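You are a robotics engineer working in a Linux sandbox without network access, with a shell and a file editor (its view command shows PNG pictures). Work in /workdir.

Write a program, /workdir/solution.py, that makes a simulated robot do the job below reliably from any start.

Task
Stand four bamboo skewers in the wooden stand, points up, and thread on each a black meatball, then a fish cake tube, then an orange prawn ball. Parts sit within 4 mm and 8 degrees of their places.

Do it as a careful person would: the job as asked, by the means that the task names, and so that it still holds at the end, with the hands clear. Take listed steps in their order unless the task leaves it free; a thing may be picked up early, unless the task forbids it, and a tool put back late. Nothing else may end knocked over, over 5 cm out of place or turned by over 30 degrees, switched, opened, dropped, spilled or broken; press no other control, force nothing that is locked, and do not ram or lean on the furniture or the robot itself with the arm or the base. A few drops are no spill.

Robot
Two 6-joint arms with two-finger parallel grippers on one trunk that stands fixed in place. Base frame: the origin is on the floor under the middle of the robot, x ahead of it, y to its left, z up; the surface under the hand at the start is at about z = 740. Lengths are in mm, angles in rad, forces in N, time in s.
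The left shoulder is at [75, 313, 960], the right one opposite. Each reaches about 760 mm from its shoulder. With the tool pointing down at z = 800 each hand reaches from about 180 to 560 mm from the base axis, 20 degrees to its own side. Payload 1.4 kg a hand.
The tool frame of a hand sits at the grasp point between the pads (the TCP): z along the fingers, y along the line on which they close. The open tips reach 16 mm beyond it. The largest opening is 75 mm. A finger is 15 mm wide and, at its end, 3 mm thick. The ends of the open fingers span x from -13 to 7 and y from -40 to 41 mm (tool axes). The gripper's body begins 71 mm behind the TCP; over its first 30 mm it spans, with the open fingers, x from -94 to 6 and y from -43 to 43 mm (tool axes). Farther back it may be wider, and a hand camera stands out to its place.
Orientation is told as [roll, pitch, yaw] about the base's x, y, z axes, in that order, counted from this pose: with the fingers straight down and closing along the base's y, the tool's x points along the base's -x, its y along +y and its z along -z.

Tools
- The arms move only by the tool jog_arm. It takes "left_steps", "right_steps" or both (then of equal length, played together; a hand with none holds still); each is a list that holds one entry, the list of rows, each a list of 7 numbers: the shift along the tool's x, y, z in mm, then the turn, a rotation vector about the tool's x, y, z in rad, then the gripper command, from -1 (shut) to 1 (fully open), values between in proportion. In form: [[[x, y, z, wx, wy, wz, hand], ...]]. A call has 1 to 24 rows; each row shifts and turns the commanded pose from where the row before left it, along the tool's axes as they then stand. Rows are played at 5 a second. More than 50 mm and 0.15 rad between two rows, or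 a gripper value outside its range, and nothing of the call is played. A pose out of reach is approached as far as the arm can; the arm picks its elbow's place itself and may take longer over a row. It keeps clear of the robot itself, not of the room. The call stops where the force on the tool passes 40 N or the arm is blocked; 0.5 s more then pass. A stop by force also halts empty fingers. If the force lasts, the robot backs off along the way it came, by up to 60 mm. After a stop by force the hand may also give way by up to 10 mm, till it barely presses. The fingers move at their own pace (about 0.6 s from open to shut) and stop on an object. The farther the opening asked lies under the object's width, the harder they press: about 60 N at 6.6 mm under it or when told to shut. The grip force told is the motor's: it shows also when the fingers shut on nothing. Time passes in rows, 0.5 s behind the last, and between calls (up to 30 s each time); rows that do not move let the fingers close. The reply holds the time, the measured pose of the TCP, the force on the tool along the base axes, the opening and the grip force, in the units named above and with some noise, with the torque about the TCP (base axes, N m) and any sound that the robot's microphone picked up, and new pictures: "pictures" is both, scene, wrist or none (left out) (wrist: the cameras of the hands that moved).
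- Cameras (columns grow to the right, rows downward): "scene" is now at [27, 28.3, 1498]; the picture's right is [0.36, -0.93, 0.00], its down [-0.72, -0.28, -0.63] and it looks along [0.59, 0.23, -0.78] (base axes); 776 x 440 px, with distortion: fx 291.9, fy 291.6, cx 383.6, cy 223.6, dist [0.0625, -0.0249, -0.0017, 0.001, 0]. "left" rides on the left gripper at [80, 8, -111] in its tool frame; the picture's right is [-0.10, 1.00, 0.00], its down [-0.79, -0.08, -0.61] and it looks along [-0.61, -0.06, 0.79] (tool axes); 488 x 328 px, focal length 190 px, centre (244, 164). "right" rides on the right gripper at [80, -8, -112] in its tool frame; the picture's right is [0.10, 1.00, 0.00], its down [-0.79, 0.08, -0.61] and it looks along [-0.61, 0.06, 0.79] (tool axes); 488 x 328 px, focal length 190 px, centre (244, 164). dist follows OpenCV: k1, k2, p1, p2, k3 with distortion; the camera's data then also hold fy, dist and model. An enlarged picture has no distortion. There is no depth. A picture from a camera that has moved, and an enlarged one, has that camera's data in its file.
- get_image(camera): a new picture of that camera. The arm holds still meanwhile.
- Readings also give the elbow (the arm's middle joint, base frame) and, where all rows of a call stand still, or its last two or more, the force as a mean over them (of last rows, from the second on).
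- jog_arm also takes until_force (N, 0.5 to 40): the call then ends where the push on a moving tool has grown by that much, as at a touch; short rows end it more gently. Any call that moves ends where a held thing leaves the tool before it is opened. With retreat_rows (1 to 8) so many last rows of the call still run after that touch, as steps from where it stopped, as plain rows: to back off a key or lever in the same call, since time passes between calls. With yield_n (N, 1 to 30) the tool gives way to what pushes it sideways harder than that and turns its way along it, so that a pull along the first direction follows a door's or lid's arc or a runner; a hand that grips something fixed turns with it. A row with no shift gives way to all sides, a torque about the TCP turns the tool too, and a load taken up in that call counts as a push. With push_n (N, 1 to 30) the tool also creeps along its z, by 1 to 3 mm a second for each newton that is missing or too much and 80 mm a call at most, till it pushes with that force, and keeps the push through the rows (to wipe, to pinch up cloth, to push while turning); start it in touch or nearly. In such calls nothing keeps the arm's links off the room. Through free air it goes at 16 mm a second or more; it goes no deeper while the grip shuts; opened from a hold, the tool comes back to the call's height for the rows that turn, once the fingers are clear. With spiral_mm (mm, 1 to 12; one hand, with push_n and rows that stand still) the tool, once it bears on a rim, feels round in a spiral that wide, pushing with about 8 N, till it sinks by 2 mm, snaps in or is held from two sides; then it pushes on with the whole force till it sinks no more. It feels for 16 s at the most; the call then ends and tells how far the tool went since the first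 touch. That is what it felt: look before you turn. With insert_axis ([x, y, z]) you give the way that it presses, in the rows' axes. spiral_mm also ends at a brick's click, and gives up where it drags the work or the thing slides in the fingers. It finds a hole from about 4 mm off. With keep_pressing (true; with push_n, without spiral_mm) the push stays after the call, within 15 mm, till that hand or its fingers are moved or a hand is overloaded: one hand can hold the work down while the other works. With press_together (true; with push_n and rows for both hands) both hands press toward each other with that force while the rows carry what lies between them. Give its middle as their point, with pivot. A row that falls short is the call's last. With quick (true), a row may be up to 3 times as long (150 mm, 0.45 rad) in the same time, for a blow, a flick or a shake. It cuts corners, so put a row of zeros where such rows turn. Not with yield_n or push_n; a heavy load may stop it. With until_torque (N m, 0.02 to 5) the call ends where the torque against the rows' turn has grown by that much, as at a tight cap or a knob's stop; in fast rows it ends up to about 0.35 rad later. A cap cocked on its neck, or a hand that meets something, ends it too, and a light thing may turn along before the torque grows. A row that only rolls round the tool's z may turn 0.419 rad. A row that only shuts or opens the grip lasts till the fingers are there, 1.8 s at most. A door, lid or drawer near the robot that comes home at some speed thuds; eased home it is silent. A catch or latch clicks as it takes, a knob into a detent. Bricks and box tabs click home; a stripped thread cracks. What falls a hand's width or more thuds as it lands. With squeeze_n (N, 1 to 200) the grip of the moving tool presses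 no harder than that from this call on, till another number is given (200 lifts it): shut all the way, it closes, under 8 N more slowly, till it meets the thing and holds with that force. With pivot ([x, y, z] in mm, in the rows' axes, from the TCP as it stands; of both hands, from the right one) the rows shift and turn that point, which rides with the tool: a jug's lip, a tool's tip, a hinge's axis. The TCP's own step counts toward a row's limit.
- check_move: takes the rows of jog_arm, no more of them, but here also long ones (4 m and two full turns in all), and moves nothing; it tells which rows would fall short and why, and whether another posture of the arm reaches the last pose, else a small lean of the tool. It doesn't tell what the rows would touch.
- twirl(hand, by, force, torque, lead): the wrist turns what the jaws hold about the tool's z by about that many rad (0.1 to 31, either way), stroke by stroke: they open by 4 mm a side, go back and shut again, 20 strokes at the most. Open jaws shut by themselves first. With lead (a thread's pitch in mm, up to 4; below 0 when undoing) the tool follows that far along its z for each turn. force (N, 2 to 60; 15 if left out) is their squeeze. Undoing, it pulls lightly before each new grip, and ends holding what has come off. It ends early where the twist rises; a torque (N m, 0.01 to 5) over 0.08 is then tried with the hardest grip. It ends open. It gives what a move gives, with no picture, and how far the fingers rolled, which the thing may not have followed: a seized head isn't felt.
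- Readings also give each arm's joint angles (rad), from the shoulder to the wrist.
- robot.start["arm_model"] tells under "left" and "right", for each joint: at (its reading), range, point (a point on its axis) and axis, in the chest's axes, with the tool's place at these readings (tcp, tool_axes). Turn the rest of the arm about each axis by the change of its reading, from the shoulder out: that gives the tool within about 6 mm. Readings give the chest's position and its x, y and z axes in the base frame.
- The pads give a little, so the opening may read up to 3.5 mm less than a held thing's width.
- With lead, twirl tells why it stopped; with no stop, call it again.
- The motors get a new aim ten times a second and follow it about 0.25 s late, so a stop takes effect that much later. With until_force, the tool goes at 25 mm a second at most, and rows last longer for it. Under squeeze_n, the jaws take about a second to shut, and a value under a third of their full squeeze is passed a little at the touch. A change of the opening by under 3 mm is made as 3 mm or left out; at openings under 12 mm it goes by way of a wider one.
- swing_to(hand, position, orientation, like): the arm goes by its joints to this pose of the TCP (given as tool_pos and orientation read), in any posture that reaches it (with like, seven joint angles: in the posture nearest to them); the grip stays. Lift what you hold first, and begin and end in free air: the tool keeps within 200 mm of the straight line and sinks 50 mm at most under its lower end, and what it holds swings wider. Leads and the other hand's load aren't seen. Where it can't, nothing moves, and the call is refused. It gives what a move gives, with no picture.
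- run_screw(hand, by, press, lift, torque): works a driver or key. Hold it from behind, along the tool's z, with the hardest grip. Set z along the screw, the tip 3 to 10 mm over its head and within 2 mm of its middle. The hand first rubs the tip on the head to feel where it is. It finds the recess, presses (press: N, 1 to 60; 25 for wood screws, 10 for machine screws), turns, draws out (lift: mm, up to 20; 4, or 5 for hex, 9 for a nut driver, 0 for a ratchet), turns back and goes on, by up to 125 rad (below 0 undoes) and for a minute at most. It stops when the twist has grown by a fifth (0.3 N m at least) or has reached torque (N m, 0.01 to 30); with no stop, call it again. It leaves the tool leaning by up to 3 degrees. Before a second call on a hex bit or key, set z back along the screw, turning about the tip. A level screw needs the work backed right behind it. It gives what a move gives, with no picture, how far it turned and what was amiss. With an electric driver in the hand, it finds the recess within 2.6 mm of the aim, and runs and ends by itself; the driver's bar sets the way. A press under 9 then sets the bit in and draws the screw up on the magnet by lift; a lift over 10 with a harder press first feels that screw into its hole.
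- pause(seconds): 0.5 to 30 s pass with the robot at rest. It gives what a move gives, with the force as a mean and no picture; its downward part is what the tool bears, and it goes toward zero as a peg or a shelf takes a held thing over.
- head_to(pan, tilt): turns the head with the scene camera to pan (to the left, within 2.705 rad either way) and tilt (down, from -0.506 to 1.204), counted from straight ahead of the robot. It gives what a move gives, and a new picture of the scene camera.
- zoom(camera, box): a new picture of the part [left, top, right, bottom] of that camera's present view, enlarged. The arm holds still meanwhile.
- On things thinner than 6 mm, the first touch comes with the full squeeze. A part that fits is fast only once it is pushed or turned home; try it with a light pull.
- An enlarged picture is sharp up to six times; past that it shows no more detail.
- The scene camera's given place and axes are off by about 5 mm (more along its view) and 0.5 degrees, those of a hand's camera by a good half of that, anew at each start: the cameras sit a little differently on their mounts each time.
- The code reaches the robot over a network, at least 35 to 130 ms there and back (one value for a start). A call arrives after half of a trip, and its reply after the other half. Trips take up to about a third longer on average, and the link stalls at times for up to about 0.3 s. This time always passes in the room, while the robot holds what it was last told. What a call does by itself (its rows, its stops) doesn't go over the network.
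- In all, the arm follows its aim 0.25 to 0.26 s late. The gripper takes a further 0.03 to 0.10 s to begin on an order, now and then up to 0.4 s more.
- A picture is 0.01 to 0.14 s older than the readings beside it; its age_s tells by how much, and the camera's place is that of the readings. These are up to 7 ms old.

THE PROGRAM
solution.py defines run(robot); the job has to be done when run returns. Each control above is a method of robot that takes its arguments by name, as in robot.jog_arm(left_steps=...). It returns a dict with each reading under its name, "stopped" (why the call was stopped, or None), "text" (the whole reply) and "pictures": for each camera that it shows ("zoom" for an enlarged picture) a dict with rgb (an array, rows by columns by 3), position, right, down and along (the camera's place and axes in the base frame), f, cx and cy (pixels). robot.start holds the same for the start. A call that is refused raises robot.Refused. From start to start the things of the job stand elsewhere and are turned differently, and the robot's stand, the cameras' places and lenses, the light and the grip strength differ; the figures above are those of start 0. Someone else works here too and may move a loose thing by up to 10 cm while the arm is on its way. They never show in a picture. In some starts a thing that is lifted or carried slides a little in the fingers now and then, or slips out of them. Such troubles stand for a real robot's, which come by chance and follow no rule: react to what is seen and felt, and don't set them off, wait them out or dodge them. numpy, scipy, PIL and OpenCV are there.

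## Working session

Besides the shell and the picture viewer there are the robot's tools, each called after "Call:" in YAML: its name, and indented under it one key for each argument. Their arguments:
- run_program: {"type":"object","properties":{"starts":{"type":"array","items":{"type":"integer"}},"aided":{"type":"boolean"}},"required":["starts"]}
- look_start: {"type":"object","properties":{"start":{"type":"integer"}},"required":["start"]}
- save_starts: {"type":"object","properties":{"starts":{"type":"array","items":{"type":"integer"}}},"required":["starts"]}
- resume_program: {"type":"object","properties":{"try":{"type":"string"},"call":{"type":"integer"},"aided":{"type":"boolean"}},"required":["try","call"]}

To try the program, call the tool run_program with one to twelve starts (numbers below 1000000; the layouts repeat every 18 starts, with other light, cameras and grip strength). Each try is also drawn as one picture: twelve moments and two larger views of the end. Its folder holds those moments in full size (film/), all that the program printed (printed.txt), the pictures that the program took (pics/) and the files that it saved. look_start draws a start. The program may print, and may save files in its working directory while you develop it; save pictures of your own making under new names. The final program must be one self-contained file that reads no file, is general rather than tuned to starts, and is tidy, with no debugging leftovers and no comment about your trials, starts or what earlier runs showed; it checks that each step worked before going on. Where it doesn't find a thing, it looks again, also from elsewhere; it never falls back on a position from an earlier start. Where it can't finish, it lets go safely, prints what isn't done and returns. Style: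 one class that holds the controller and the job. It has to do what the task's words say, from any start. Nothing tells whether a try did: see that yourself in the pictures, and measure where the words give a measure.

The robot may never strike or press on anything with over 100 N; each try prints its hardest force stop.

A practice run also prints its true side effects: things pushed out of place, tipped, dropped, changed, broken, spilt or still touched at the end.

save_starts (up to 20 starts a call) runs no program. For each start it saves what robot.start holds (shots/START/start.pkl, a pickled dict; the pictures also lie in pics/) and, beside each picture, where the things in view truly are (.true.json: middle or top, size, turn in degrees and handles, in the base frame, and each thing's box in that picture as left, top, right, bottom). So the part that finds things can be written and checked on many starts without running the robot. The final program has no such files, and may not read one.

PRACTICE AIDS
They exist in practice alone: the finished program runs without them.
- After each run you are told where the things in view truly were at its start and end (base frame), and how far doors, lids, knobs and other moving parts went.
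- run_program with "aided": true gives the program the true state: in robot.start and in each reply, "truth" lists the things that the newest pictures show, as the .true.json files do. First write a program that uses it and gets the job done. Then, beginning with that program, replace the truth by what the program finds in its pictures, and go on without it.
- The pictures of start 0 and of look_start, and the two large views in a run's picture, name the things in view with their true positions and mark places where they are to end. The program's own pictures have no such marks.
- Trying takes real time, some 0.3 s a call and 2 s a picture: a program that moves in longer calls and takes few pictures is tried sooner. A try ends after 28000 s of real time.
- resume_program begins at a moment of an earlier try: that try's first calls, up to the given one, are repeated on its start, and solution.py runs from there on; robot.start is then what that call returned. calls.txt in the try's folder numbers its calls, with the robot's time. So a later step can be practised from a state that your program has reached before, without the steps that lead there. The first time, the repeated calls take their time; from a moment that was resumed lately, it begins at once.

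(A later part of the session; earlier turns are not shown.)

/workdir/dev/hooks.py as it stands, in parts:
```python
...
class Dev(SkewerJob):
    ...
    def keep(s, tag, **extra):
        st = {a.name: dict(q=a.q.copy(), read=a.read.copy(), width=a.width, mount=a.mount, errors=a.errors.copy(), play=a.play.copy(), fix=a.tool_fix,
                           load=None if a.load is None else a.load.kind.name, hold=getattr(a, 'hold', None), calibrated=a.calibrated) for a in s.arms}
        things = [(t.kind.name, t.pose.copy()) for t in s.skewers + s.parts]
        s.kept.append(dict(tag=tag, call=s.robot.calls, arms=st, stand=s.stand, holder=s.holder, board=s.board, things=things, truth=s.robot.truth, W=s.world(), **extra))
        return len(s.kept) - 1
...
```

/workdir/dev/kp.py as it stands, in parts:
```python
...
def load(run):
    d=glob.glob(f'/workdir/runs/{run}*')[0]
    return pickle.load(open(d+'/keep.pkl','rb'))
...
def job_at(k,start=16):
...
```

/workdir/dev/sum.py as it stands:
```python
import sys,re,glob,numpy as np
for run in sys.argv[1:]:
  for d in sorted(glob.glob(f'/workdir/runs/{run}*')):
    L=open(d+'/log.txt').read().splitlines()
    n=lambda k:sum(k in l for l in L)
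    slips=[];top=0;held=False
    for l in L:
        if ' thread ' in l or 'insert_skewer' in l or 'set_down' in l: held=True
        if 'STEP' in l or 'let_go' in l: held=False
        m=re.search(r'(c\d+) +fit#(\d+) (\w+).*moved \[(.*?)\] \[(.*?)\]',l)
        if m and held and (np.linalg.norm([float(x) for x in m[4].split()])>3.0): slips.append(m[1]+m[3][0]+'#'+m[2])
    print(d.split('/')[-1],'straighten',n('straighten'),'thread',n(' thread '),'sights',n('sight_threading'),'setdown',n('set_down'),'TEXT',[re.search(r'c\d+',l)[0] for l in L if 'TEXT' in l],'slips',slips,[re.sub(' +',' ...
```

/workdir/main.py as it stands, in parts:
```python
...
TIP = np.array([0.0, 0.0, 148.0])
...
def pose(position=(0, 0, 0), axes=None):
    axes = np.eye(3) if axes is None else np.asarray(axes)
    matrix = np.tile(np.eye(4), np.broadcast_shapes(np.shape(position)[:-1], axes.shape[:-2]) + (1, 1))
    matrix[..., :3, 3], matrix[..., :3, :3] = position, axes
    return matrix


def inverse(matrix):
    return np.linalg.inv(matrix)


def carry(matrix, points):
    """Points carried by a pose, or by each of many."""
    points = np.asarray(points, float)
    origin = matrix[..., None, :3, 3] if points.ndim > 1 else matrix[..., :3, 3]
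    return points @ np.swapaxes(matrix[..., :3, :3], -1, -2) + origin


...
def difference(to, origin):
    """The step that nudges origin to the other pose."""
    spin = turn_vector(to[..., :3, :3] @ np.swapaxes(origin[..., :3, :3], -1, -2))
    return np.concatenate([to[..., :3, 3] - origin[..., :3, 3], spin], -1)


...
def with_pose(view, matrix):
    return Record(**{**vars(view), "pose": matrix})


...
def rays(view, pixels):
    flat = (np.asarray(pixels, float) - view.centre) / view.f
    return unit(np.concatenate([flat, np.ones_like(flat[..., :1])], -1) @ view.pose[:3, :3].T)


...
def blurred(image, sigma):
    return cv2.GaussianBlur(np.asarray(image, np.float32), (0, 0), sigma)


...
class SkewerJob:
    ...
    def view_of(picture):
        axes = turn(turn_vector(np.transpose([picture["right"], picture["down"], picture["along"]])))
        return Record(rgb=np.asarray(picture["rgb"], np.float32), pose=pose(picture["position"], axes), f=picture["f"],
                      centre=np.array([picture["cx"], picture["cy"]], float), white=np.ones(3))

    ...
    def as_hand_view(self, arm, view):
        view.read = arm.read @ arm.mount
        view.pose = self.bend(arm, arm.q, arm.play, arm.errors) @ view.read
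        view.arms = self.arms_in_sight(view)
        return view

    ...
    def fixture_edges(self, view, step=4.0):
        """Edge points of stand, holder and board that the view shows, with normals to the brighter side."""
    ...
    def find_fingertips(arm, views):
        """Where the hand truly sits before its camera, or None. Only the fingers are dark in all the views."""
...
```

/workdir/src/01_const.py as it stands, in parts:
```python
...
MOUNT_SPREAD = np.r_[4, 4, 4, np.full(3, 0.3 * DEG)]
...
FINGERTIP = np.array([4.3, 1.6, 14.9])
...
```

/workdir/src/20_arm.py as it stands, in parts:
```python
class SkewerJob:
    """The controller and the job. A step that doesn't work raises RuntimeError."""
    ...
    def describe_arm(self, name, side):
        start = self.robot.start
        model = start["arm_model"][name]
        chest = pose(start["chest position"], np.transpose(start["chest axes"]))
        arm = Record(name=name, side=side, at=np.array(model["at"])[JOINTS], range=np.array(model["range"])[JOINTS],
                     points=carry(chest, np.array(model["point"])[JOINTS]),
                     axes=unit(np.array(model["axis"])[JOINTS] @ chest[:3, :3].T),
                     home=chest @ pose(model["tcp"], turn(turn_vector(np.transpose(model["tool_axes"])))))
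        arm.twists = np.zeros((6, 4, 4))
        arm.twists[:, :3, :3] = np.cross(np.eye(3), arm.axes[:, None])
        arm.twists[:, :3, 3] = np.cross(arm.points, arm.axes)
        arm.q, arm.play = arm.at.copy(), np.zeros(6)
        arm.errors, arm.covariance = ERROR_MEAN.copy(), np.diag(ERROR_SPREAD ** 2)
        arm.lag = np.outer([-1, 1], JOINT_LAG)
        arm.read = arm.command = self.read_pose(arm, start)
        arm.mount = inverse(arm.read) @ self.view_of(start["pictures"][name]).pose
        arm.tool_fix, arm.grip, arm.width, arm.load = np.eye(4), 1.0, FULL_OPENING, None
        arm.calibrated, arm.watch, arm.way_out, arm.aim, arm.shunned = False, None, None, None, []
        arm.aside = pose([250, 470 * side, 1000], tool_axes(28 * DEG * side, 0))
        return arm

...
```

```bash
cd /workdir && python3 dev/sum.py 030; head -90 runs/030_start39/log.txt | grep -v drive | cut -c1-200 | head -70
```

```text
030_start37 straighten 0 thread 12 sights 25 setdown 0 TEXT [] slips ['c181s#60'] []
030_start38 straighten 0 thread 12 sights 24 setdown 0 TEXT [] slips ['c76s#23', 'c108s#34'] []
030_start39 straighten 0 thread 12 sights 25 setdown 0 TEXT [] slips ['c108s#33', 'c143s#44', 'c143s#45', 'c178s#58'] [" 36.5 c35 RAISE the left hand couldn't be located in its pictures"]
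030_start41 straighten 0 thread 12 sights 25 setdown 1 TEXT [] slips ['c115s#35', 'c210s#70'] []
030_start43 straighten 0 thread 12 sights 24 setdown 1 TEXT [] slips ['c115s#35', 'c156s#48'] [' 371.7 c331 RAISE the meatball is no longer where it was seen']
030_start44 straighten 0 thread 12 sights 24 setdown 1 TEXT ['c362'] slips ['c75s#23', 'c106s#34'] [' 374.7 c331 RAISE the meatball is no longer where it was seen']
   0.0 c0    recover
   0.0 c0    survey
   0.0 c0     travel right P[ 250. -470. 1000.] z[ 0.  0. -1.]
   2.2 c1     travel left P[ 250.  470. 1000.] z[ 0.  0. -1.]
   5.7 c2     find_fixtures
   5.7 c9     fit#0 skewer share 0.96 moved [-0.1  -0.18 -0.08] [-0.    0.01  0.01] 
   5.7 c9     fit#1 skewer share 0.98 moved [-0.25 -0.17 -0.23] [ 0.09  0.3  -0.03] est-true [-0.4  0.2 -0.2] tilt 0.3/0.0
   5.7 c9     fit#2 skewer share 0.98 moved [-0.19 -0.23 -0.12] [ 0.09  0.32 -0.04] est-true [-0.3  0.2 -0.1] tilt 0.3/0.0
   5.7 c9     fit#3 skewer share 0.93 moved [-0.22 -0.16 -0.16] [0.2  0.45 0.02] est-true [-0.2  0.1 -0.2] tilt 0.5/0.0
   5.7 c10    found meatball[497.5 243.6 762.2] [0. 0. 1.] est-true [0.4 0.6 0.2] tilt 0.0/0.0
   5.7 c11    found fish cake tube[604.1 -71.1 762.7] [0. 0. 1.] est-true [ 0.1  0.2 -0.3] tilt 0.0/0.0
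   5.7 c12    found fish cake tube[605.3 230.1 762.7] [0. 0. 1.] est-true [ 0.2  0.4 -0.3] tilt 0.0/0.0
   5.7 c12    found fish cake tube[573.6 293.4 762.7] [0. 0. 1.] est-true [ 0.3  0.6 -0.3] tilt 0.0/0.0
   5.7 c12    found fish cake tube[621.8 361.3 762.7] [0. 0. 1.] est-true [ 0.3  0.7 -0.3] tilt 0.0/0.0
   5.7 c13    found prawn ball[346.7 -79.2 752.5] [0. 0. 1.] est-true [-0.2  0.2  0.5] tilt 0.0/180.0
   5.7 c13    found prawn ball[ 338.5 -186.4  752.5] [0. 0. 1.] est-true [-0.  -0.1  0.5] tilt 0.0/0.0
   5.7 c13    found prawn ball[ 509.5 -122.   762.2] [0. 0. 1.] est-true [-0.3 -0.1  0.2] tilt 0.0/0.0
   5.7 c14    found meatball[393.3 315.  762.2] [0. 0. 1.] est-true [-0.   0.5  0.2] tilt 0.0/0.0
   5.7 c15    found meatball[503.9 399.  762.2] [0. 0. 1.] est-true [0.2 0.9 0.2] tilt 0.0/0.0
   5.7 c15    found prawn ball[ 394.5 -202.6  762.2] [0. 0. 1.] est-true [ 0.  -0.1  0.2] tilt 0.0/0.0
   5.7 c16    found meatball[390.8  98.6 762.2] [0. 0. 1.] est-true [0.2 0.2 0.2] tilt 0.0/0.0
   5.7 c16   STEP
   5.7 c16   calibrate left
  15.0 c17    opening left 75.0 () -> 75.0 0.0 
  15.0 c17    travel left P[377.3 115.4 960. ] z[ 0.22 -0.13 -0.97]
  19.6 c19    look#4 left True [-10.25  -4.05   5.93] [-2.75 -2.3  -1.22]
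  19.6 c20    travel left P[360.  125.5 900. ] z[ 0.56 -0.32 -0.77]
  22.8 c22    look#5 left True [-4.31  3.58  2.99] [ 0.37 -0.33  0.18]
  22.8 c23    travel left P[414.8 129.3 900. ] z[ 0.27 -0.33 -0.91]
  26.1 c25    look#6 left True [ 1.61  1.38 -0.99] [ 0.29 -0.01 -0.07]
  26.1 c26    travel left P[382.8  68.3 890. ] z[ 0.5  -0.04 -0.87]
  29.9 c28    look#7 left True [-0.18  0.14  0.09] [-0.06 -0.2   0.06]
  29.9 c29    travel left P[411.9  95.3 880. ] z[ 0.64 -0.37 -0.67]
  33.1 c31    look#8 left True [ 0.17 -0.53 -0.21] [ 0.03 -0.04 -0.1 ]
  33.1 c32    travel left P[385.9 110.4 870. ] z[ 0.15 -0.09 -0.98]
  36.5 c34    look#9 left True [ 0.06  0.21 -0.2 ] [0.13 0.03 0.06]
  36.5 c35    RAISE the left hand couldn't be located in its pictures
  36.5 c35   recover
  36.5 c35   survey
  36.5 c35    travel left P[ 250.  470. 1000.] z[ 0.  0. -1.]
  40.8 c36    find_fixtures
  40.8 c42    fit#10 skewer share 0.97 moved [-0.13 -0.17 -0.1 ] [0.03 0.12 0.01] est-true [-0.6  0.3 -0.1] tilt 0.1/0.0
  40.8 c42    fit#11 skewer share 0.98 moved [-0.22 -0.18 -0.17] [ 0.1   0.31 -0.06] est-true [-0.4  0.2 -0.2] tilt 0.3/0.0
  40.8 c42    fit#12 skewer share 0.98 moved [-0.19 -0.25 -0.12] [ 0.09  0.33 -0.04] est-true [-0.4  0.2 -0.1] tilt 0.3/0.0
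  40.8 c42    fit#13 skewer share 0.93 moved [-0.25 -0.17 -0.18] [0.22 0.49 0.02] est-true [-0.2  0.1 -0.2] tilt 0.5/0.0
  40.8 c43    found meatball[497.5 243.6 762.2] [0. 0. 1.] est-true [0.4 0.5 0.2] tilt 0.0/0.0
  40.8 c44    found fish cake tube[604.  -71.1 762.7] [0. 0. 1.] est-true [ 0.1  0.2 -0.3] tilt 0.0/0.0
  40.8 c44    found fish cake tube[573.6 293.4 762.7] [0. 0. 1.] est-true [ 0.3  0.6 -0.3] tilt 0.0/0.0
  40.8 c45    found fish cake tube[605.3 230.1 762.7] [0. 0. 1.] est-true [ 0.3  0.4 -0.3] tilt 0.0/0.0
  40.8 c46    found prawn ball[346.6 -79.2 752.5] [0. 0. 1.] est-true [-0.3  0.1  0.5] tilt 0.0/180.0
  40.8 c46    found fish cake tube[621.8 361.3 762.7] [0. 0. 1.] est-true [ 0.2  0.7 -0.3] tilt 0.0/0.0
  40.8 c46    found prawn ball[ 338.5 -186.4  752.5] [0. 0. 1.] est-true [-0.  -0.1  0.5] tilt 0.0/0.0
  40.8 c46    found prawn ball[ 509.5 -122.1  762.2] [0. 0. 1.] est-true [-0.3 -0.1  0.2] tilt 0.0/0.0
  40.8 c47    found meatball[393.4 315.  762.2] [0. 0. 1.] est-true [0.1 0.5 0.2] tilt 0.0/0.0
  40.8 c48    found meatball[503.9 399.  762.2] [0. 0. 1.] est-true [0.2 0.9 0.2] tilt 0.0/0.0
  40.8 c48    found prawn ball[ 394.4 -202.7  762.2] [0. 0. 1.] est-true [ 0.  -0.1  0.2] tilt 0.0/0.0
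  40.8 c49    found meatball[390.8  98.6 762.2] [0. 0. 1.] est-true [0.2 0.1 0.2] tilt 0.0/0.0
  40.8 c49   STEP
  40.8 c49   calibrate left
  49.3 c50    opening left 75.0 () -> 75.0 0.0 
  49.3 c50    travel left P[377.3 115.4 960. ] z[ 0.22 -0.13 -0.97]
  54.0 c52    look#14 left True [-0.19 -0.75  0.17] [-0.14  0.14  0.01]
  54.0 c53    travel left P[360.  125.5 900. ] z[ 0.56 -0.32 -0.77]
  57.0 c55    look#15 left True [-0.16  0.14 -0.16] [ 0.09 -0.05  0.14]
  57.0 c56    travel left P[414.7 129.3 900. ] z[ 0.27 -0.33 -0.91]
  60.0 c58    look#16 left True [ 0.53  0.51 -0.02] [ 0.09 -0.04  0.02]
  60.0 c59    travel left P[382.7  68.2 890. ] z[ 0.5  -0.04 -0.87]
  63.8 c61    look#17 left True [-0.03  0.05  0.16] [-0.05 -0.02 -0.  ]
  63.8 c62    travel left P[411.9  95.3 880. ] z[ 0.64 -0.37 -0.67]
  67.0 c64    look#18 left True [-0.09 -0.1   0.02] [ 0.09 -0.04  0.03]
```

```bash
cd /workdir && cat dev/kp.py; sed -n 1,60p runs/030_start39/calls.txt | cut -c1-150; ls runs/030_start39/pics | head -70 | tr '\n' ' '
```

```text
import sys; sys.path.insert(0,'/workdir'); sys.path.insert(0,'/workdir/dev')
from main import *
import pickle,time,glob
from vis import tile
np.set_printoptions(precision=2,suppress=True,linewidth=220)
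KIND={k.name:k for k in FOOD+(SKEWER,)}
def load(run):
    d=glob.glob(f'/workdir/runs/{run}*')[0]
    return pickle.load(open(d+'/keep.pkl','rb'))
def V(v):
    v=Record(**v);v.rgb=cv2.imdecode(v.packed,cv2.IMREAD_UNCHANGED).astype(np.float32);return v
def job_at(k,start=16):
    class R: pass
    R.start=pickle.load(open(f'/workdir/shots/{start%18}/start.pkl','rb'))
    j=SkewerJob(R())
    things=[Record(kind=KIND[n],pose=p,skewer=None,slot=None,views=[]) for n,p in k['things']]
    j.skewers=[t for t in things if t.kind is SKEWER];j.parts=[t for t in things if t.kind is not SKEWER]
    thing=None
    if 'index' in k:
        thing=next((t for t,i in zip(things,k['index']) if i),None) or Record(kind=KIND[k['kind']],pose=k['before'],skewer=None,views=[])
    for a in j.arms:
        s=k['arms'][a.name];a.q=s['q'];a.read=s['read'];a.errors=s['errors'];a.play=s['play'];a.mount=s['mount'];a.tool_fix=s['fix'];a.width=s['width'];a.calibrated=s['calibrated'];a.hold=s['hold']
        if a.name in k.get('held',[]): a.load=thing
    j.stand,j.holder,j.board=k['stand'],k['holder'],k['board']
    return j,thing,[V(v) for v in k.get('views',[])]
def overlay(j,v,thing,place,im=None,col=(255,0,255)):
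    im=np.ascontiguousarray(np.clip((v.rgb/255.)**0.7*255,0,255).astype(np.uint8)) if im is None else im
    for p in project(v,j.outline(v,thing,place)[0]): cv2.circle(im,tuple(np.int32((p-.5)*16)),14,col,-1,cv2.LINE_AA,4)
    return im
def show(K,ns,cols=3,marks=True):
    ims=[]
    for n in ns:
        k=K[n];j,thing,views=job_at(k)
        for v in views:
            im=np.ascontiguousarray(np.clip((v.rgb/255.)**0.7*255,0,255).astype(np.uint8))
            if thing is not None and marks: im=overlay(j,v,thing,k['place'],im)
            if v.pose[2,1]>0: im=np.ascontiguousarray(im[::-1,::-1])
            im=cv2.resize(im,(488,328),interpolation=cv2.INTER_AREA)
            cv2.putText(im,'%d %.2f'%(n,k.get('share',0)),(5,18),0,0.6,(255,255,0),1)
            ims.append(im)
    ims+=[np.zeros_like(ims[0])]*(-len(ims)%cols)
    cv2.imwrite('/tmp/m.png',np.vstack([np.hstack(ims[i:i+cols]) for i in range(0,len(ims),cols)])[...,::-1])
if __name__=='__main__' and sys.argv[0].endswith('kp.py'):
    show(load(sys.argv[1]),[int(a) for a in sys.argv[2:] if a.isdigit()],marks='raw' not in sys.argv)
def snap(run,call,start=None):
    """the job as it was at a STEP"""
    import io
    d=glob.glob(f'/workdir/runs/{run}*')[0]
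    snaps,packs=pickle.load(open(d+'/snaps.pkl','rb'))
    C=dict(SKEWER=SKEWER,MEATBALL=MEATBALL,TUBE=TUBE,PRAWN=PRAWN)
    class U(pickle.Unpickler):
        def persistent_load(self,n): return C[n] if isinstance(n,str) else cv2.imdecode(packs[n],cv2.IMREAD_UNCHANGED).astype(np.float32)
    j=SkewerJob.__new__(SkewerJob);vars(j).update(U(io.BytesIO(snaps[call])).load());return j
1 2.2 s jog_arm
2 5.7 s jog_arm
3 6.9 s head_to
4 7.0 s zoom
5 7.3 s zoom
6 7.4 s zoom
7 7.7 s zoom
8 8.0 s zoom
9 8.6 s zoom
10 9.0 s zoom
11 9.7 s zoom
12 10.4 s zoom
13 12.4 s zoom
14 13.3 s zoom
15 13.6 s zoom
16 14.0 s zoom
17 15.0 s jog_arm
18 18.8 s jog_arm
19 19.6 s jog_arm
20 20.1 s zoom
21 21.9 s jog_arm
22 22.8 s jog_arm
23 23.2 s zoom
24 25.2 s jog_arm
25 26.1 s jog_arm
26 26.2 s zoom
27 29.1 s jog_arm
28 29.9 s jog_arm
29 30.1 s zoom
30 32.3 s jog_arm
31 33.1 s jog_arm
32 33.3 s zoom
33 35.7 s jog_arm
34 36.5 s jog_arm
35 36.7 s zoom
36 40.8 s jog_arm
37 40.9 s zoom
38 41.0 s zoom
39 41.1 s zoom
40 41.4 s zoom
41 41.6 s zoom
42 42.2 s zoom
43 42.7 s zoom
44 43.4 s zoom
45 44.7 s zoom
46 45.5 s zoom
47 47.6 s zoom
48 47.9 s zoom
49 48.3 s zoom
50 49.3 s jog_arm
51 53.1 s jog_arm
52 54.0 s jog_arm
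53 54.1 s zoom
54 56.1 s jog_arm
55 57.0 s jog_arm
56 57.1 s zoom
57 59.2 s jog_arm
58 60.0 s jog_arm
59 60.1 s zoom
60 62.9 s jog_arm
000_left.json 000_left.png 000_right.json 000_right.png 000_scene.json 000_scene.png 004_scene.json 004_scene.png 005_zoom.json 005_zoom.png 006_zoom.json 006_zoom.png 007_zoom.json 007_zoom.png 008_zoom.json 008_zoom.png 009_zoom.json 009_zoom.png 010_zoom.json 010_zoom.png 011_zoom.json 011_zoom.png 012_zoom.json 012_zoom.png 013_zoom.json 013_zoom.png 014_zoom.json 014_zoom.png 016_zoom.json 016_zoom.png 017_zoom.json 017_zoom.png 018_zoom.json 018_zoom.png 022_left.json 022_left.png 023_zoom.json 023_zoom.png 025_left.json 025_left.png 026_zoom.json 026_zoom.png 029_left.json 029_left.png 030_zoom.json 030_zoom.png 032_left.json 032_left.png 033_zoom.json 033_zoom.png 036_left.json 036_left.png 037_zoom.json 037_zoom.png 039_left.json 039_left.png 040_zoom.json 040_zoom.png 043_zoom.json 043_zoom.png 044_zoom.json 044_zoom.png 045_zoom.json 045_zoom.png 046_zoom.json 046_zoom.png 047_zoom.json 047_zoom.png 048_zoom.json 048_zoom.png 
```

```bash
cd /workdir && cat runs/030_start39/pics/023_zoom.json; cat > dev/ftest.py <<'EOF'
import sys; sys.path.insert(0,'/workdir'); sys.path.insert(0,'/workdir/dev')
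from kp import *
import json,os,re
from PIL import Image
def sets(d):
    """calibration picture sets of a run"""
    fs=sorted(glob.glob(d+'/pics/*.png'),key=lambda f:int(os.path.basename(f).split('_')[0]))
    out=[];cur=None
    for a,b in zip(fs[3:],fs[4:]):
        m=re.search(r'_(left|right)\.png',a)
        if m and b.endswith('zoom.png'):
            ja=json.load(open(a[:-3]+'json'));jb=json.load(open(b[:-3]+'json'))
            if abs(jb['f']/ja['f']-488/160)>0.03 or np.linalg.norm(np.subtract(ja['position'],jb['position']))>1: continue
            n=int(os.path.basename(a).split('_')[0])
            if cur is None or cur[0]!=m[1] or n-cur[2]>6: cur=[m[1],[],n];out.append(cur)
            cur[2]=n
            cur[1].append(SkewerJob.view_of(dict(jb,rgb=np.array(Image.open(b).convert('RGB')))))
    return [o for o in out if len(o[1])>=3]
if __name__=='__main__':
    data=[]
    for d in sorted(sum([glob.glob(f'/workdir/runs/{r}*') for r in sys.argv[1:]],[])):
        K=pickle.load(open(d+'/keep.pkl','rb'))
        for name,views,n in sets(d):
            for v in views: v.rgb=v.rgb.astype(np.uint8)
            data.append((d.split('/')[-1],name,K[-1]['arms'][name]['mount'],views))
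        print(d,len(data),flush=True)
    pickle.dump(data,open('/workdir/dev/fing.pkl','wb'))
EOF
python3 dev/ftest.py 026 027 028 029 030 | tail -32; ls -la dev/fing.pkl
```

```text
{"position": [291.7, 172.8, 1044.8], "right": [0.59, 0.8071, 0.0202], "down": [0.475, -0.3673, 0.7997], "along": [0.6529, -0.4623, -0.6], "f": 578.7, "cx": 244.0, "cy": 180.8, "age_s": 0.045}/workdir/runs/026_start0 2
/workdir/runs/026_start16 4
/workdir/runs/026_start4 6
/workdir/runs/026_start6 8
/workdir/runs/027_start19 10
/workdir/runs/027_start20 12
/workdir/runs/027_start21 14
/workdir/runs/027_start23 16
/workdir/runs/027_start25 18
/workdir/runs/027_start26 20
/workdir/runs/028_start26 22
/workdir/runs/028_start28 24
/workdir/runs/028_start29 26
/workdir/runs/028_start30 28
/workdir/runs/028_start31 30
/workdir/runs/028_start32 32
/workdir/runs/029_start33 34
/workdir/runs/029_start35 36
/workdir/runs/029_start36 38
/workdir/runs/029_start40 40
/workdir/runs/029_start42 42
/workdir/runs/029_start45 44
/workdir/runs/030_start37 46
/workdir/runs/030_start38 48
/workdir/runs/030_start39 51
/workdir/runs/030_start41 53
/workdir/runs/030_start43 55
/workdir/runs/030_start44 57
-rw-r--r-- 1 agent agent 164352742 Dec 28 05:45 dev/fing.pkl
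```

```bash
cd /workdir && cat > dev/ftest2.py <<'EOF'
import sys; sys.path.insert(0,'/workdir'); sys.path.insert(0,'/workdir/dev')
from kp import *
data=pickle.load(open('dev/fing.pkl','rb'))
ims=[]
for run,name,mount,views in data:
    arm=Record(mount=mount,width=75.0)
    for v in views: v.rgb=v.rgb.astype(np.float32)
    own = with_pose(views[0], arm.mount)
    light = blurred(np.max([view.rgb[..., 1] for view in views], 0), 0.7)
    tips = (FINGERTIP + [0, arm.width / 2, 0]) * [[1, -1, 1], [1, 1, 1]]
    ray = rays(own, np.stack(np.indices(light.shape)[::-1], -1) + 0.5)
    on_back = arm.mount[:3, 3] + ray * (FINGERTIP[0] - arm.mount[0, 3]) / ray[..., :1]
    info=[]
    for tip in tips:
        near = (np.abs(on_back - tip) < [1, 14, 22]).all(-1)
        dark, bright = np.percentile(light[near], [3, 70])
        labels = cv2.connectedComponents((near & (light < (dark + bright) / 2)).astype(np.uint8))[1]
        counts = np.bincount(labels[near & (on_back[..., 2] < tip[2] - 18)], minlength=2)
        finger = labels == 1 + counts[1:].argmax()
        end = finger & (on_back[..., 2] > on_back[finger, 2].max(initial=0) - 3)
        info+=[dark,bright,np.ptp(on_back[end,1])]
    f=SkewerJob.find_fingertips(arm,views)
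    base=pose(FINGERTIP*[1,0,1])
    print(run,name,len(views),np.round(info,1),None if f is None else np.round(difference(f@base,base)/MOUNT_SPREAD,1))
    if '39' in run: ims.append(light)
    for v in views: v.rgb=None
cv2.imwrite('/tmp/m.png',np.hstack(ims))
EOF
python3 dev/ftest2.py
```

```text
026_start0 left 6 [ 35.6 157.7   4.2  38.  174.1   3.5] [ 0.8 -0.2 -0.7 -0.3  0.   0.5]
026_start0 right 6 [ 33.5 176.2   3.5  28.7 176.5   3.8] [-0.1  0.6  1.7  0.6  0.  -0.9]
026_start16 left 6 [ 35.  179.6   3.9  41.1 202.5   3.3] [-0.6 -0.8  0.1 -0.3 -0.   0.5]
026_start16 right 6 [ 32.6 199.7   3.9  32.9 206.8   4. ] [ 0.1 -0.4 -0.5 -0.7 -0.   1.2]
026_start4 left 6 [ 31.  152.3   3.9  35.1 170.    3.6] [-0.   0.  -1.  -0.3 -0.   0.5]
026_start4 right 6 [ 24.1 160.1   3.7  23.3 162.4   3.8] [ 1.3 -0.3 -1.   0.2  0.  -0.3]
026_start6 left 6 [ 35.5 168.    3.9  36.7 177.    3.7] [ 0.6 -1.  -0.4 -0.   0.   0.1]
026_start6 right 6 [ 29.1 168.    3.6  25.6 154.9   3.7] [-0.5 -0.2  0.4 -0.2 -0.   0.4]
027_start19 left 6 [ 37.2 174.2   3.9  39.8 190.5   3.6] [-0.8 -0.4  0.3 -0.1 -0.   0.2]
027_start19 right 6 [ 33.5 204.9   3.6  30.4 204.3   3.9] [ 0.1  0.6  0.8  0.6  0.  -1.1]
027_start20 left 6 [ 29.1 137.3   4.1  28.8 154.8   3.7] [-0.1  0.6  0.4 -0.   0.   0.1]
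027_start20 right 6 [ 33.2 179.7   3.7  29.1 162.6   4. ] [-0.1 -0.6  0.2 -0.3  0.   0.5]
027_start21 left 6 [ 45.8 181.7   4.2  44.6 211.7   3.6] [ 0.4  1.4 -0.6  0.2  0.  -0.3]
027_start21 right 6 [ 40.8 188.2   3.6  35.9 187.2   3.9] [-0.6  0.3  0.5  0.6 -0.  -0.9]
027_start23 left 6 [ 48.1 222.4   4.   48.6 241.2   3.7] [ 0.3 -0.7 -0.3  0.2 -0.  -0.3]
027_start23 right 6 [ 47.4 228.9   3.5  41.  226.5   4. ] [ 0.7  0.2 -0.2 -0.1  0.   0.1]
027_start25 left 6 [ 29.7 164.9   4.   32.7 179.7   3.5] [ 0.3 -0.4 -0.5 -0.1  0.   0.3]
027_start25 right 6 [ 38.4 209.4   3.4  34.8 202.9   3.9] [-0.4  0.  -0.3 -0.3 -0.   0.5]
027_start26 left 6 [ 37.5 178.7   4.3  36.2 191.6   3.7] [ 0.7  0.1 -1.1 -0.  -0.   0. ]
027_start26 right 6 [ 43.7 184.9   3.4  40.  179.1   3.8] [-1.1 -0.3  0.6 -0.8 -0.   1.2]
028_start26 left 6 [ 37.6 178.6   4.3  36.1 191.5   3.7] [ 0.7  0.1 -1.1 -0.  -0.   0.1]
028_start26 right 6 [ 43.8 184.9   3.4  40.  178.7   3.3] [-1.1 -0.3  0.6 -0.2 -0.   0.4]
028_start28 left 6 [ 31.1 159.    4.2  31.2 180.1   3.7] [ 0.9 -0.5 -1.  -0.7  0.   1.2]
028_start28 right 6 [ 25.7 145.4   3.8  22.2 142.6   4.1] [ 0.6  1.5  0.  -0.2  0.   0.4]
028_start29 left 6 [ 38.3 184.1   4.2  37.1 187.1   3.7] [ 0.3 -0.3 -0.5  0.3 -0.  -0.5]
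028_start29 right 6 [ 38.7 191.5   3.5  34.2 180.7   4. ] [ 0.   0.7  0.7 -0.4  0.   0.6]
028_start30 left 6 [ 48.1 217.6   4.3  52.5 239.9   3.8] [ 0.6  0.  -0.4  0.5  0.  -0.9]
028_start30 right 6 [ 39.5 217.5   3.6  35.2 210.1   4.2] [ 0.2  1.2 -0.8  0.1  0.  -0.2]
028_start31 left 6 [ 34.  165.4   4.1  36.3 173.1   3.6] [ 0.1 -0.3  0.9  0.4  0.  -0.7]
028_start31 right 6 [ 34.9 190.    3.7  30.  182.8   4.2] [-0.2  0.7  0.6 -0.1  0.   0.1]
028_start32 left 6 [ 37.4 168.6   4.3  41.1 184.1   3.7] [ 0.6  0.8 -0.5  0.4  0.  -0.6]
028_start32 right 6 [ 28.  176.8   3.7  28.5 186.4   4.1] [ 0.9 -0.5 -0.8 -0.4  0.   0.6]
029_start33 left 6 [ 37.6 195.1   4.1  45.1 216.3   3.8] [ 1.3 -0.2 -0.5 -0.   0.   0.1]
029_start33 right 6 [ 36.9 226.5   3.7  35.1 218.2   4.1] [ 0.8 -1.  -0.7 -0.2  0.   0.4]
029_start35 left 6 [ 42.5 208.7   3.9  43.4 227.1   3.6] [-0.3  0.1  0.3  0.4  0.  -0.7]
029_start35 right 6 [ 44.9 193.1   3.8  40.4 181.8   4.2] [ 0.6 -0.4 -0.2 -0.1  0.   0.2]
029_start36 left 6 [ 34.5 204.    3.9  39.  201.3   3.6] [ 0.3 -0.5 -0.6  0.3 -0.  -0.4]
029_start36 right 6 [ 45.  210.4   3.5  37.3 211.6   4.3] [ 0.   0.4  0.4  0.  -0.  -0.1]
029_start40 left 6 [ 37.3 187.7   3.9  41.9 206.2   3.4] [-0.7 -1.   0.6  0.2  0.  -0.4]
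029_start40 right 6 [ 41.3 215.2   3.3  40.8 206.9   4. ] [-0.1  0.9  0.9 -0.6  0.   1.1]
029_start42 left 6 [ 41.9 218.    3.8  43.6 227.2   3.8] [ 1.1 -0.3 -0.7 -0.3  0.   0.6]
029_start42 right 6 [ 41.8 206.6   3.6  37.  197.5   3.9] [-0.7 -0.7  0.7 -0.4 -0.   0.8]
029_start45 left 6 [ 29.9 160.1   4.3  35.  177.1   3.7] [ 0.8 -0.2 -1.   0.3  0.  -0.4]
029_start45 right 6 [ 24.6 168.5   3.7  23.7 174.2   3.9] [ 0.2 -1.   0.6  0.1  0.  -0.2]
030_start37 left 6 [ 31.8 180.8   4.5  31.8 186.    4. ] [ 1.7 -0.6 -1.8  0.3  0.  -0.5]
030_start37 right 6 [ 25.1 154.8   3.5  21.6 135.4   4. ] [ 0.6  1.   0.2  0.3  0.  -0.6]
030_start38 left 6 [ 31.2 172.8   4.   30.9 179.1   3.6] [ 0.2  0.2 -0.7  0.2 -0.  -0.3]
030_start38 right 6 [ 33.4 158.8   3.5  29.4 163.4   4.3] [ 0.  -0.   0.8  0.3  0.  -0.5]
030_start39 left 6 [ 37.  184.6   6.6  36.5 191.6   3.4] None
030_start39 left 6 [ 35.4 179.3   3.8  35.6 194.6   3.4] [-0.4 -0.2  0.6 -0.7  0.   1.2]
030_start39 right 6 [ 39.4 198.4   3.6  34.4 206.8   3.8] [-0.8 -0.4  0.1  0.4 -0.  -0.6]
030_start41 left 6 [ 32.5 152.3   4.1  33.7 170.3   3.8] [ 1.1  0.  -0.7  0.3  0.  -0.5]
030_start41 right 6 [ 32.6 187.8   3.6  28.8 176.8   3.9] [ 0.2 -0.6 -0.5 -0.3  0.   0.5]
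030_start43 left 6 [ 27.4 159.7   4.4  27.3 174.    3.9] [ 1.2 -0.3 -1.7  0.  -0.   0. ]
030_start43 right 6 [ 26.5 160.8   3.8  23.6 152.3   4. ] [ 0.3  0.8  0.3  0.4  0.  -0.7]
030_start44 left 6 [ 29.3 159.5   4.3  29.  159.1   3.6] [ 0.7  0.7 -1.8  0.2  0.  -0.3]
030_start44 right 6 [ 33.6 156.9   3.6  30.6 152.5   3.9] [ 0.2 -0.3 -0.7  0.3 -0.  -0.5][ WARN:0@3.103] global loadsave.cpp:1063 imwrite_ Unsupported depth image for selected encoder is fallbacked to CV_8U.
```

View /tmp/m.png

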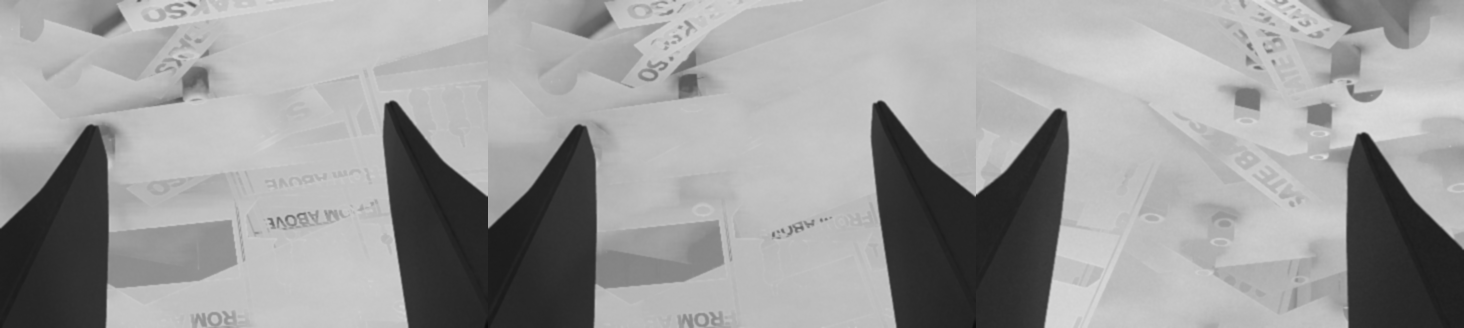

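```bash
cd /workdir && cat > dev/slides.py <<'EOF'
import sys; sys.path.insert(0,'/workdir'); sys.path.insert(0,'/workdir/dev')
from kp import *
for d in sorted(sum([glob.glob(f'/workdir/runs/{r}*') for r in sys.argv[1:]],[])):
    K=pickle.load(open(d+'/keep.pkl','rb'))
    last=None;out=[]
    for n,k in enumerate(K):
        if k['tag']!='fit': continue
        if not k['held']:
            if all(a['load'] is None for a in k['arms'].values()): last=None
            continue
        a=k['arms'][k['held'][0]]
        tool=k['before']@inverse(a['hold'])
        name='bamboo' if k['kind']=='skewer' else k['kind']
        p=carry(k['place'],TIP/2 if name=='bamboo' else np.zeros(3))
        c=[(carry(k['W'],t['centre']),t) for t in k['truth'] if name in t['name'] and 'centre' in t]
        if not c: continue
        q,t=min(c,key=lambda c:np.linalg.norm(c[0]-p))
        h=carry(inverse(tool),q)
        if last is not None and np.linalg.norm(h-last[0])>2.4: out.append('#%d%s %s tilt %d->%d'%(n,name[0],np.round(h-last[0],1),last[1],t['tilt']))
        last=(h,t['tilt'])
    print(d.split('/')[-1],out,flush=True)
EOF
python3 dev/slides.py 027 028 029 030
```

```text
027_start19 []
027_start20 ['#186f [-2.3  1.7  0.2] tilt 1->0']
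027_start21 []
027_start23 ['#35b [  61.4 -291.1  -96.3] tilt 0->0', '#37b [ -7.1   0.6 -11.6] tilt 0->0', '#46b [   6.3 -274.3  -18.9] tilt 0->0', '#48b [ -9.    1.5 -11.3] tilt 0->0', '#57b [ -28.2 -239.    14.2] tilt 0->0', '#59b [-11.    2.   10.2] tilt 0->0', '#61b [-10.4   0.5  -9.8] tilt 0->0', '#70b [ -67.6 -196.1   55.8] tilt 0->0', '#72b [-9.1  8.  13. ] tilt 0->0', '#74b [-13.1   1.8 -12.1] tilt 0->0', '#84m [131.5 124.6  63.9] tilt 0->0', '#87m [-17.5   3.7 -14.7] tilt 0->0', '#98m [133.4 181.5  64.8] tilt 0->0', '#101m [-24.   -1.6  -8.1] tilt 0->0', '#112m [ 213.5 -130.5  -40.2] tilt 0->167', '#115m [-11.5  -1.3 -13.1] tilt 167->167']
027_start25 []
027_start26 []
028_start26 ['#25b [-1.2 -1.5 -1.8] tilt 0->0', '#190f [0.1 1.3 2.1] tilt 0->2']
028_start28 ['#90b [-3.3 -0.6  1.3] tilt 1->0']
028_start29 []
028_start30 ['#23m [-5.2  0.5 -3.3] tilt 120->170']
028_start31 []
028_start32 []
029_start33 []
029_start35 ['#37p [ 67.6  61.7 -57.8] tilt 0->121', '#49b [  44.7 -300.9  -70. ] tilt 0->0', '#51b [ -8.9  -1.7 -11.1] tilt 0->0', '#60b [  -7.1 -275.5    4.9] tilt 0->0', '#62b [-2.9 -1.2  6.8] tilt 0->0', '#64b [-13.5   1.6  -6.7] tilt 0->0', '#73b [ -26.8 -237.9   31.7] tilt 0->0', '#75b [-11.2   0.  -11.8] tilt 0->0', '#84b [ -55.7 -192.8   74.3] tilt 0->0', '#86b [-8.2  5.5  7.1] tilt 0->0', '#88b [-10.6   1.7  -7.4] tilt 0->0', '#98m [189.1  22.8  23.6] tilt 0->0', '#101m [-13.5   1.7  -9.9] tilt 0->0', '#104m [-31.4  -2.  -55.8] tilt 0->0', '#114m [197.5  17.5 -19.4] tilt 0->0', '#117m [-20.8   0.1  -2.1] tilt 0->0', '#120m [-42.1   4.1 -50.8] tilt 0->0', '#130m [196.7  85.8  19.5] tilt 0->0', '#133m [-20.   -3.   -4.5] tilt 0->0', '#136m [-35.4   2.4 -58.4] tilt 0->0', '#146m [175.4 146.   31.9] tilt 0->0', '#149m [-12.5  -3.8  -8.1] tilt 0->0', '#152m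 [-36.1   7.2 -57.7] tilt 0->0', '#162f [ 18.8  77.7 139.6] tilt 0->0', '#165f [-20.   -0.5 -11.9] tilt 0->0', '#168f [-24.1   0.9 -51.4] tilt 0->0', '#178f [ 12.7  96.5 154.7] tilt 0->0', '#184f [-24.4  -7.3 -16. ] tilt 0->0', '#187f [-27.6   5.9 -50.8] tilt 0->0', '#197f [-57.6 -47.9 187.2] tilt 0->0', '#200f [-20.8  -4.4 -21.1] tilt 0->0', '#203f [-22.6   1.3 -47.7] tilt 0->0', '#213f [-12.4 -22.8 192. ] tilt 0->0', '#216f [-15.6  -5.1 -18.8] tilt 0->0', '#219f [-44.8   2.9 -38.3] tilt 0->0']
029_start36 ['#152f [1.5 1.8 1.4] tilt 0->1']
029_start40 ['#36b [-1.4 -1.5  1.8] tilt 2->0']
029_start42 []
029_start45 ['#23p [ 1.3  1.5 -2.3] tilt 59->9', '#35b [-2.9 -2.   0.5] tilt 1->1']
030_start37 ['#23b [-7.3  3.   4.1] tilt 1->2', '#34b [-5.   3.   3.1] tilt 0->1', '#47b [-1.7  1.9  0.4] tilt 0->1']
030_start38 ['#23b [-4.5  1.4  0.2] tilt 1->0']
030_start39 []
030_start41 ['#35b [  52.2 -298.2  -93.1] tilt 0->0', '#37b [ -7.3   2.3 -13. ] tilt 0->0', '#46b [   2.8 -274.3  -21.2] tilt 0->0', '#48b [-7.1  0.4 -9.1] tilt 0->0', '#57b [ -26.3 -240.9   18.2] tilt 0->0', '#59b [-5.9  4.8  6.8] tilt 0->0', '#61b [-13.5  -0.8 -11.9] tilt 0->0', '#70b [ -61.4 -196.8   59.6] tilt 0->0', '#72b [-12.1  10.9   9.9] tilt 0->0', '#74b [-11.3  -0.3 -10.9] tilt 0->0', '#84m [133.4 127.   61. ] tilt 0->0', '#87m [-17.9   2.4 -12. ] tilt 0->0', '#90m [-29.8  -2.8 -52.2] tilt 0->0', '#100m [241.7  34.8  29.3] tilt 0->0', '#103m [-11.4   6.5 -15.9] tilt 0->0', '#106m [-25.    6.2 -56.8] tilt 0->0', '#116m [228.4 -90.4 -73.6] tilt 0->170', '#119m [-17.1  -1.1 -10.2] tilt 170->170', '#122m [-38.1   1.5 -52.5] tilt 170->170', '#166f [ 0.6  2.4 -0.9] tilt 0->1']
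030_start43 []
030_start44 ['#212f [2.6 0.4 2.5] tilt 0->1']
```

```bash
cd /workdir && grep -B32 -A14 "fit#23 " runs/030_start37/log.txt | cut -c1-200
```

```text
  78.5 c58      drive left 17 dq [ 502 -420  503 -471 -722 -808] err [ 0.8 -8.9 -2.9  1.5  9.4  2.5] [-0.05  1.21  2.37] F [1.9, 1.8, 1.0] w 75.1 0.0 
  79.3 c59     opening left 75.0 () -> 75.1 0.1 
  80.1 c60     look#16 left True [0.05 1.26 1.13] [-0.11 -0.11  0.07]
  81.4 c61    opening right 16.0 () -> 16.3 0.1 
  81.4 c61    travel right P[ 630.5 -273.1  851.4] z[ 0.53  0.63 -0.57]
  85.2 c62     drive right 14 dq [-834  118   82 -692 -745 -695] err [-0.5 -3.1  0.7  5.3  6.3  3.3] [-0.71 -1.03  0.46] F [-8.3, 2.0, 0.4] w 16.3 0.2 
  86.0 c63    look#17 right False [-0.    0.    0.08] [ 0.  0. -0.]
  86.0 c64    fit#18 skewer share 0.90 moved [ 0.91  0.04 -0.06] [-1.07  0.26  0.  ] est-true [ 1.   1.8 -0.2] tilt 1.1/0.0
  86.0 c64    close_on right skewer[ 661.1 -237.1  759.8] [ 0.  0. 88.] array
  86.0 c64     glide right P[ 657.5 -240.8  854.3] z[ 0.53  0.63 -0.57]
  88.3 c65      drive right 4 dq [  72  100 -188   39   37   63] err [ 2.4  0.7 -2.2 -0.9  2.4  6.2] [0.39 1.27 0.32] F [-4.2, -0.3, 0.3] w 16.3 0.1 
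  89.2 c66     look#19 right True [2.57 8.97 2.91] [-0.29 -0.03  0.07]
  89.2 c67     fit#20 skewer share 0.66 moved [-2.3   1.89 -0.52] [-0.17  0.33 -0.  ] est-true [-0.8  3.9 -0.7] tilt 1.4/0.0
  89.2 c67     settle right [-1.   0.   7.5] [ 660.07 -233.49  847.29] [2.00,1.00,2.00]
  90.9 c68      drive right 1 dq [-14   1  13  12   0   0] err [ 3.2  2.3 -6.1  5.9 -0.8 -2.7] [0.05 1.96 0.26] F [0.7, -0.8, 1.9] w 16.3 0.0 
  91.9 c69      drive right 1 dq [ 0  0  0  2 22  0] err [-1.3  2.8  9.6  0.2 -0.3  3.8] [-2.9  -0.46 -4.93] F [3.6, 0.2, 0.9] w 16.3 0.1 
  93.1 c70      drive right 1 dq [ 0 -9  0 -6 -1  0] err [-2.1  6.6  6.5 -3.9  0.7  0.6] [-1.58 -1.26 -5.71] F [1.9, 0.3, -1.7] w 16.3 0.0 
  94.3 c71      drive right 1 dq [ 0 -8  0 -7 -9  0] err [-0.3  3.4 -0.2  0.1  1.6 -0.7] [-0.24 -0.41 -1.98] F [2.3, 0.1, -1.3] w 16.3 0.0 
  95.3 c72      drive right 1 dq [  0   0   0  -6 -10   0] err [-0.2 -2.1 -1.2 -1.1  2.2  0.6] [ 0.84 -0.46  1.6 ] F [3.9, -0.7, -1.8] w 16.3 0.0 
  95.3 c72      = True
  97.3 c73     opening right 0.0 (15.0,) -> 3.0 17.2 
  97.3 c73    glide right P[ 657.4 -238.4  893.9] z[ 0.53  0.61 -0.59] 8
  99.5 c74     drive right 6 dq [  1 -46 -85 133   1  -1] err [ -1.3   0.2 -11.3   7.3  -8.    0.4] [0.77 0.31 3.7 ] F [4.9, 0.2, -0.3] w 3.0 17.7 
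  99.5 c75    fit#21 skewer share 0.73 moved [ 3.58  3.95 -0.5 ] [ 2.02 -2.06 -4.82] est-true [ 0.8  6.  -2.2] tilt 1.9/1.0
  99.5 c75   STEP
  99.5 c75   insert_skewer right P[474.6 136.8 762. ] z[0. 0. 1.]
  99.5 c75    travel right P[471.1 131.5 904.9] z[ 0.47  0.64 -0.61]
 104.8 c76     drive right 20 dq [ 826 -236  402 -381  567  544] err [ 2.2  1.1  1.8  6.5 -0.1 -2.1] [-2.09 -0.34 -2.37] F [-4.9, -5.1, 0.2] w 3.0 18.1 
 104.8 c76    watch left
 104.8 c76    glide right P[471.1 131.5 890.9] z[ 0.47  0.64 -0.61] 7
 106.2 c77     drive right 2 dq [ -1  19  23 -51   2   3] err [-3.4 -0.6  2.6 -2.  -0.6  5.2] [ 0.98 -1.39 -0.36] F [0.0, -0.6, 1.7] w 3.0 17.7 
 107.0 c78    look#22 right True [-0.69 -1.61 -0.35] [-0.13 -0.16 -0.01]
 107.0 c80    fit#23 skewer share 0.79 moved [0.08 0.49 1.05] [-1.26  1.28 -0.38] est-true [-0.1  0.2 -4.7] tilt 1.8/2.0
 107.0 c80    enter right [68.75  0.09 61.34] [474.64 136.8  787.5 ] 6 0.70
 107.0 c80     settle right [68.75  0.09 61.34] [475.34 137.47 791.  ] [0.70,0.70,1.50] [-116.89 -111.35 -581.96]
 108.5 c81      drive right 1 dq [  0  18   0 -20  -2   0] err [ 2.3  0.2  0.3 -1.6 -0.9 -0.1] [-0.95  1.17 -0.01] F [-0.5, -0.2, 2.5] w 3.0 17.7 
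 108.5 c81      = True
 109.8 c82     drive right 2 dq [ 0 16  0  0  0  0] err [-1.1 -0.9  5.7 -9.2  0.4  0.3] [ 0.67 -0.37 -0.31] F [-0.9, 0.2, 2.0] w 3.0 18.3 
 109.8 c82     = True
 110.6 c83    look#24 right True [-0.23 -0.42 -0.01] [ 0.01 -0.06 -0.07]
 110.6 c85    fit#25 skewer share 0.86 moved [-0.19 -0.27  1.46] [-0.15  0.15  0.44] est-true [ 0.2 -0.2 -3.3] tilt 2.5/2.0
 110.6 c85    glide right P[469.  129.  863.2] z[ 0.48  0.66 -0.58] 4
 112.7 c86     drive right 4 dq [   3   -7   89 -126    1   -1] err [ 0.9 -2.7  3.8 -1.7 -4.4 -1.7] [-1.26  0.45  0.41] F [5.2, 4.7, -0.1] w 3.0 18.2 
 112.7 c86    glide right P[469.  129.  854.2] z[ 0.48  0.66 -0.58] 4
 114.3 c87     drive right 3 dq [ -1  19   8 -26   5   2] err [-3.   1.2 -0.   2.9 -0.5  0.8] [ 0.74 -1.64 -1.18] F [-0.7, 0.2, 2.2] w 3.0 17.5 
 114.3 c87    settle right [-3.82  0.07  9.07] [474.64 136.8  851.5 ] [1.00,1.00,2.00]
 114.3 c87     = True
```

```bash
cd /workdir && cat > dev/lk.py <<'EOF'
import sys; sys.path.insert(0,'/workdir'); sys.path.insert(0,'/workdir/dev')
from kp import *
import json,os,re
from PIL import Image
def look_pics(d):
    fs=sorted(glob.glob(d+'/pics/*_left.png')+glob.glob(d+'/pics/*_right.png'),key=lambda f:int(os.path.basename(f).split('_')[0]))
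    return [f for f in fs if not os.path.basename(f).startswith('000')]
def look_at(run,n,K=None):
    d=glob.glob(f'/workdir/runs/{run}*')[0]
    K=K or load(run)
    idx=[i for i,k in enumerate(K) if k['tag']=='look'].index(n)
    f=look_pics(d)[idx]
    k=K[n];j,_,_=job_at(dict(k,views=[]))
    arm=j.left if k['hand']=='left' else j.right
    v=j.as_hand_view(arm,j.view_of(dict(json.load(open(f[:-3]+'json')),rgb=np.array(Image.open(f).convert('RGB')))))
    return j,arm,v
def draw(j,v,s=2):
    im=np.ascontiguousarray(cv2.resize(np.clip((v.rgb/255.)**0.7*255,0,255).astype(np.uint8),None,fx=s,fy=s,interpolation=cv2.INTER_CUBIC))
    pts,pix,nor,bod=j.fixture_edges(v)
    for p,b in zip(pix,bod): cv2.circle(im,tuple(np.int32((p*s-.5)*16)),16,[(255,0,255),(255,0,0),(0,0,255)][b],-1,cv2.LINE_AA,4)
    return im[::-1,::-1]
if __name__=='__main__':
    K=load(sys.argv[1]);ims=[]
    for n in sys.argv[2:]:
        j,arm,v=look_at(sys.argv[1],int(n),K);ims.append(draw(j,v))
    cv2.imwrite('/tmp/m.png',np.hstack(ims)[...,::-1])
EOF
python3 dev/lk.py 030_start37 17 19
```

```text
Traceback (most recent call last):
  File "/workdir/dev/lk.py", line 25, in <module>
    j,arm,v=look_at(sys.argv[1],int(n),K);ims.append(draw(j,v))
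            ~~~~~~~^^^^^^^^^^^^^^^^^^^^^^
  File "/workdir/dev/lk.py", line 13, in look_at
    k=K[n];j,_,_=job_at(dict(k,views=[]))
                 ~~~~~~^^^^^^^^^^^^^^^^^^
  File "/workdir/dev/kp.py", line 15, in job_at
    j=SkewerJob(R())
  File "/workdir/main.py", line 395, in __init__
    self.troubles = (RuntimeError, ValueError, robot.Refused)
                                               ^^^^^^^^^^^^^
AttributeError: 'R' object has no attribute 'Refused'
```

View /tmp/m.png

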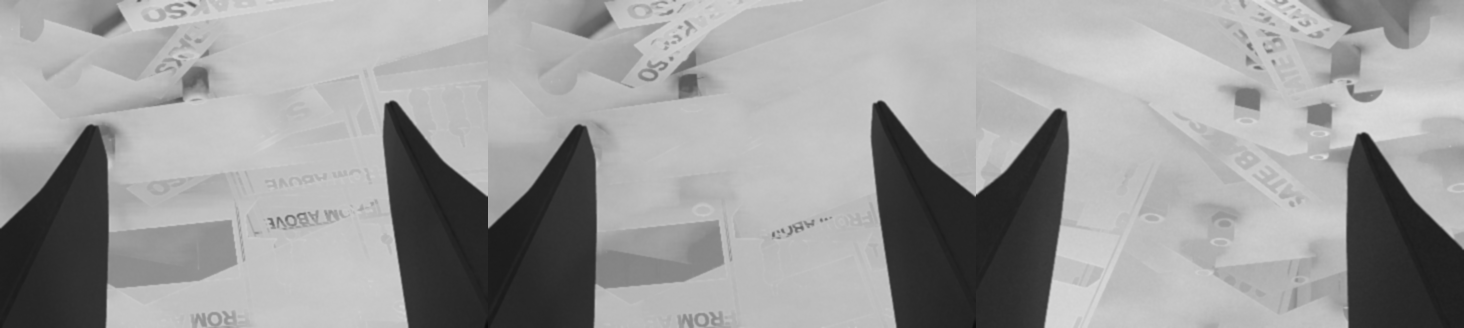

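```bash
cd /workdir && sed -i 's/    class R: pass/    class R: Refused=KeyboardInterrupt/' dev/kp.py && python3 dev/lk.py 030_start37 17 19
```

```text
(no output)
```

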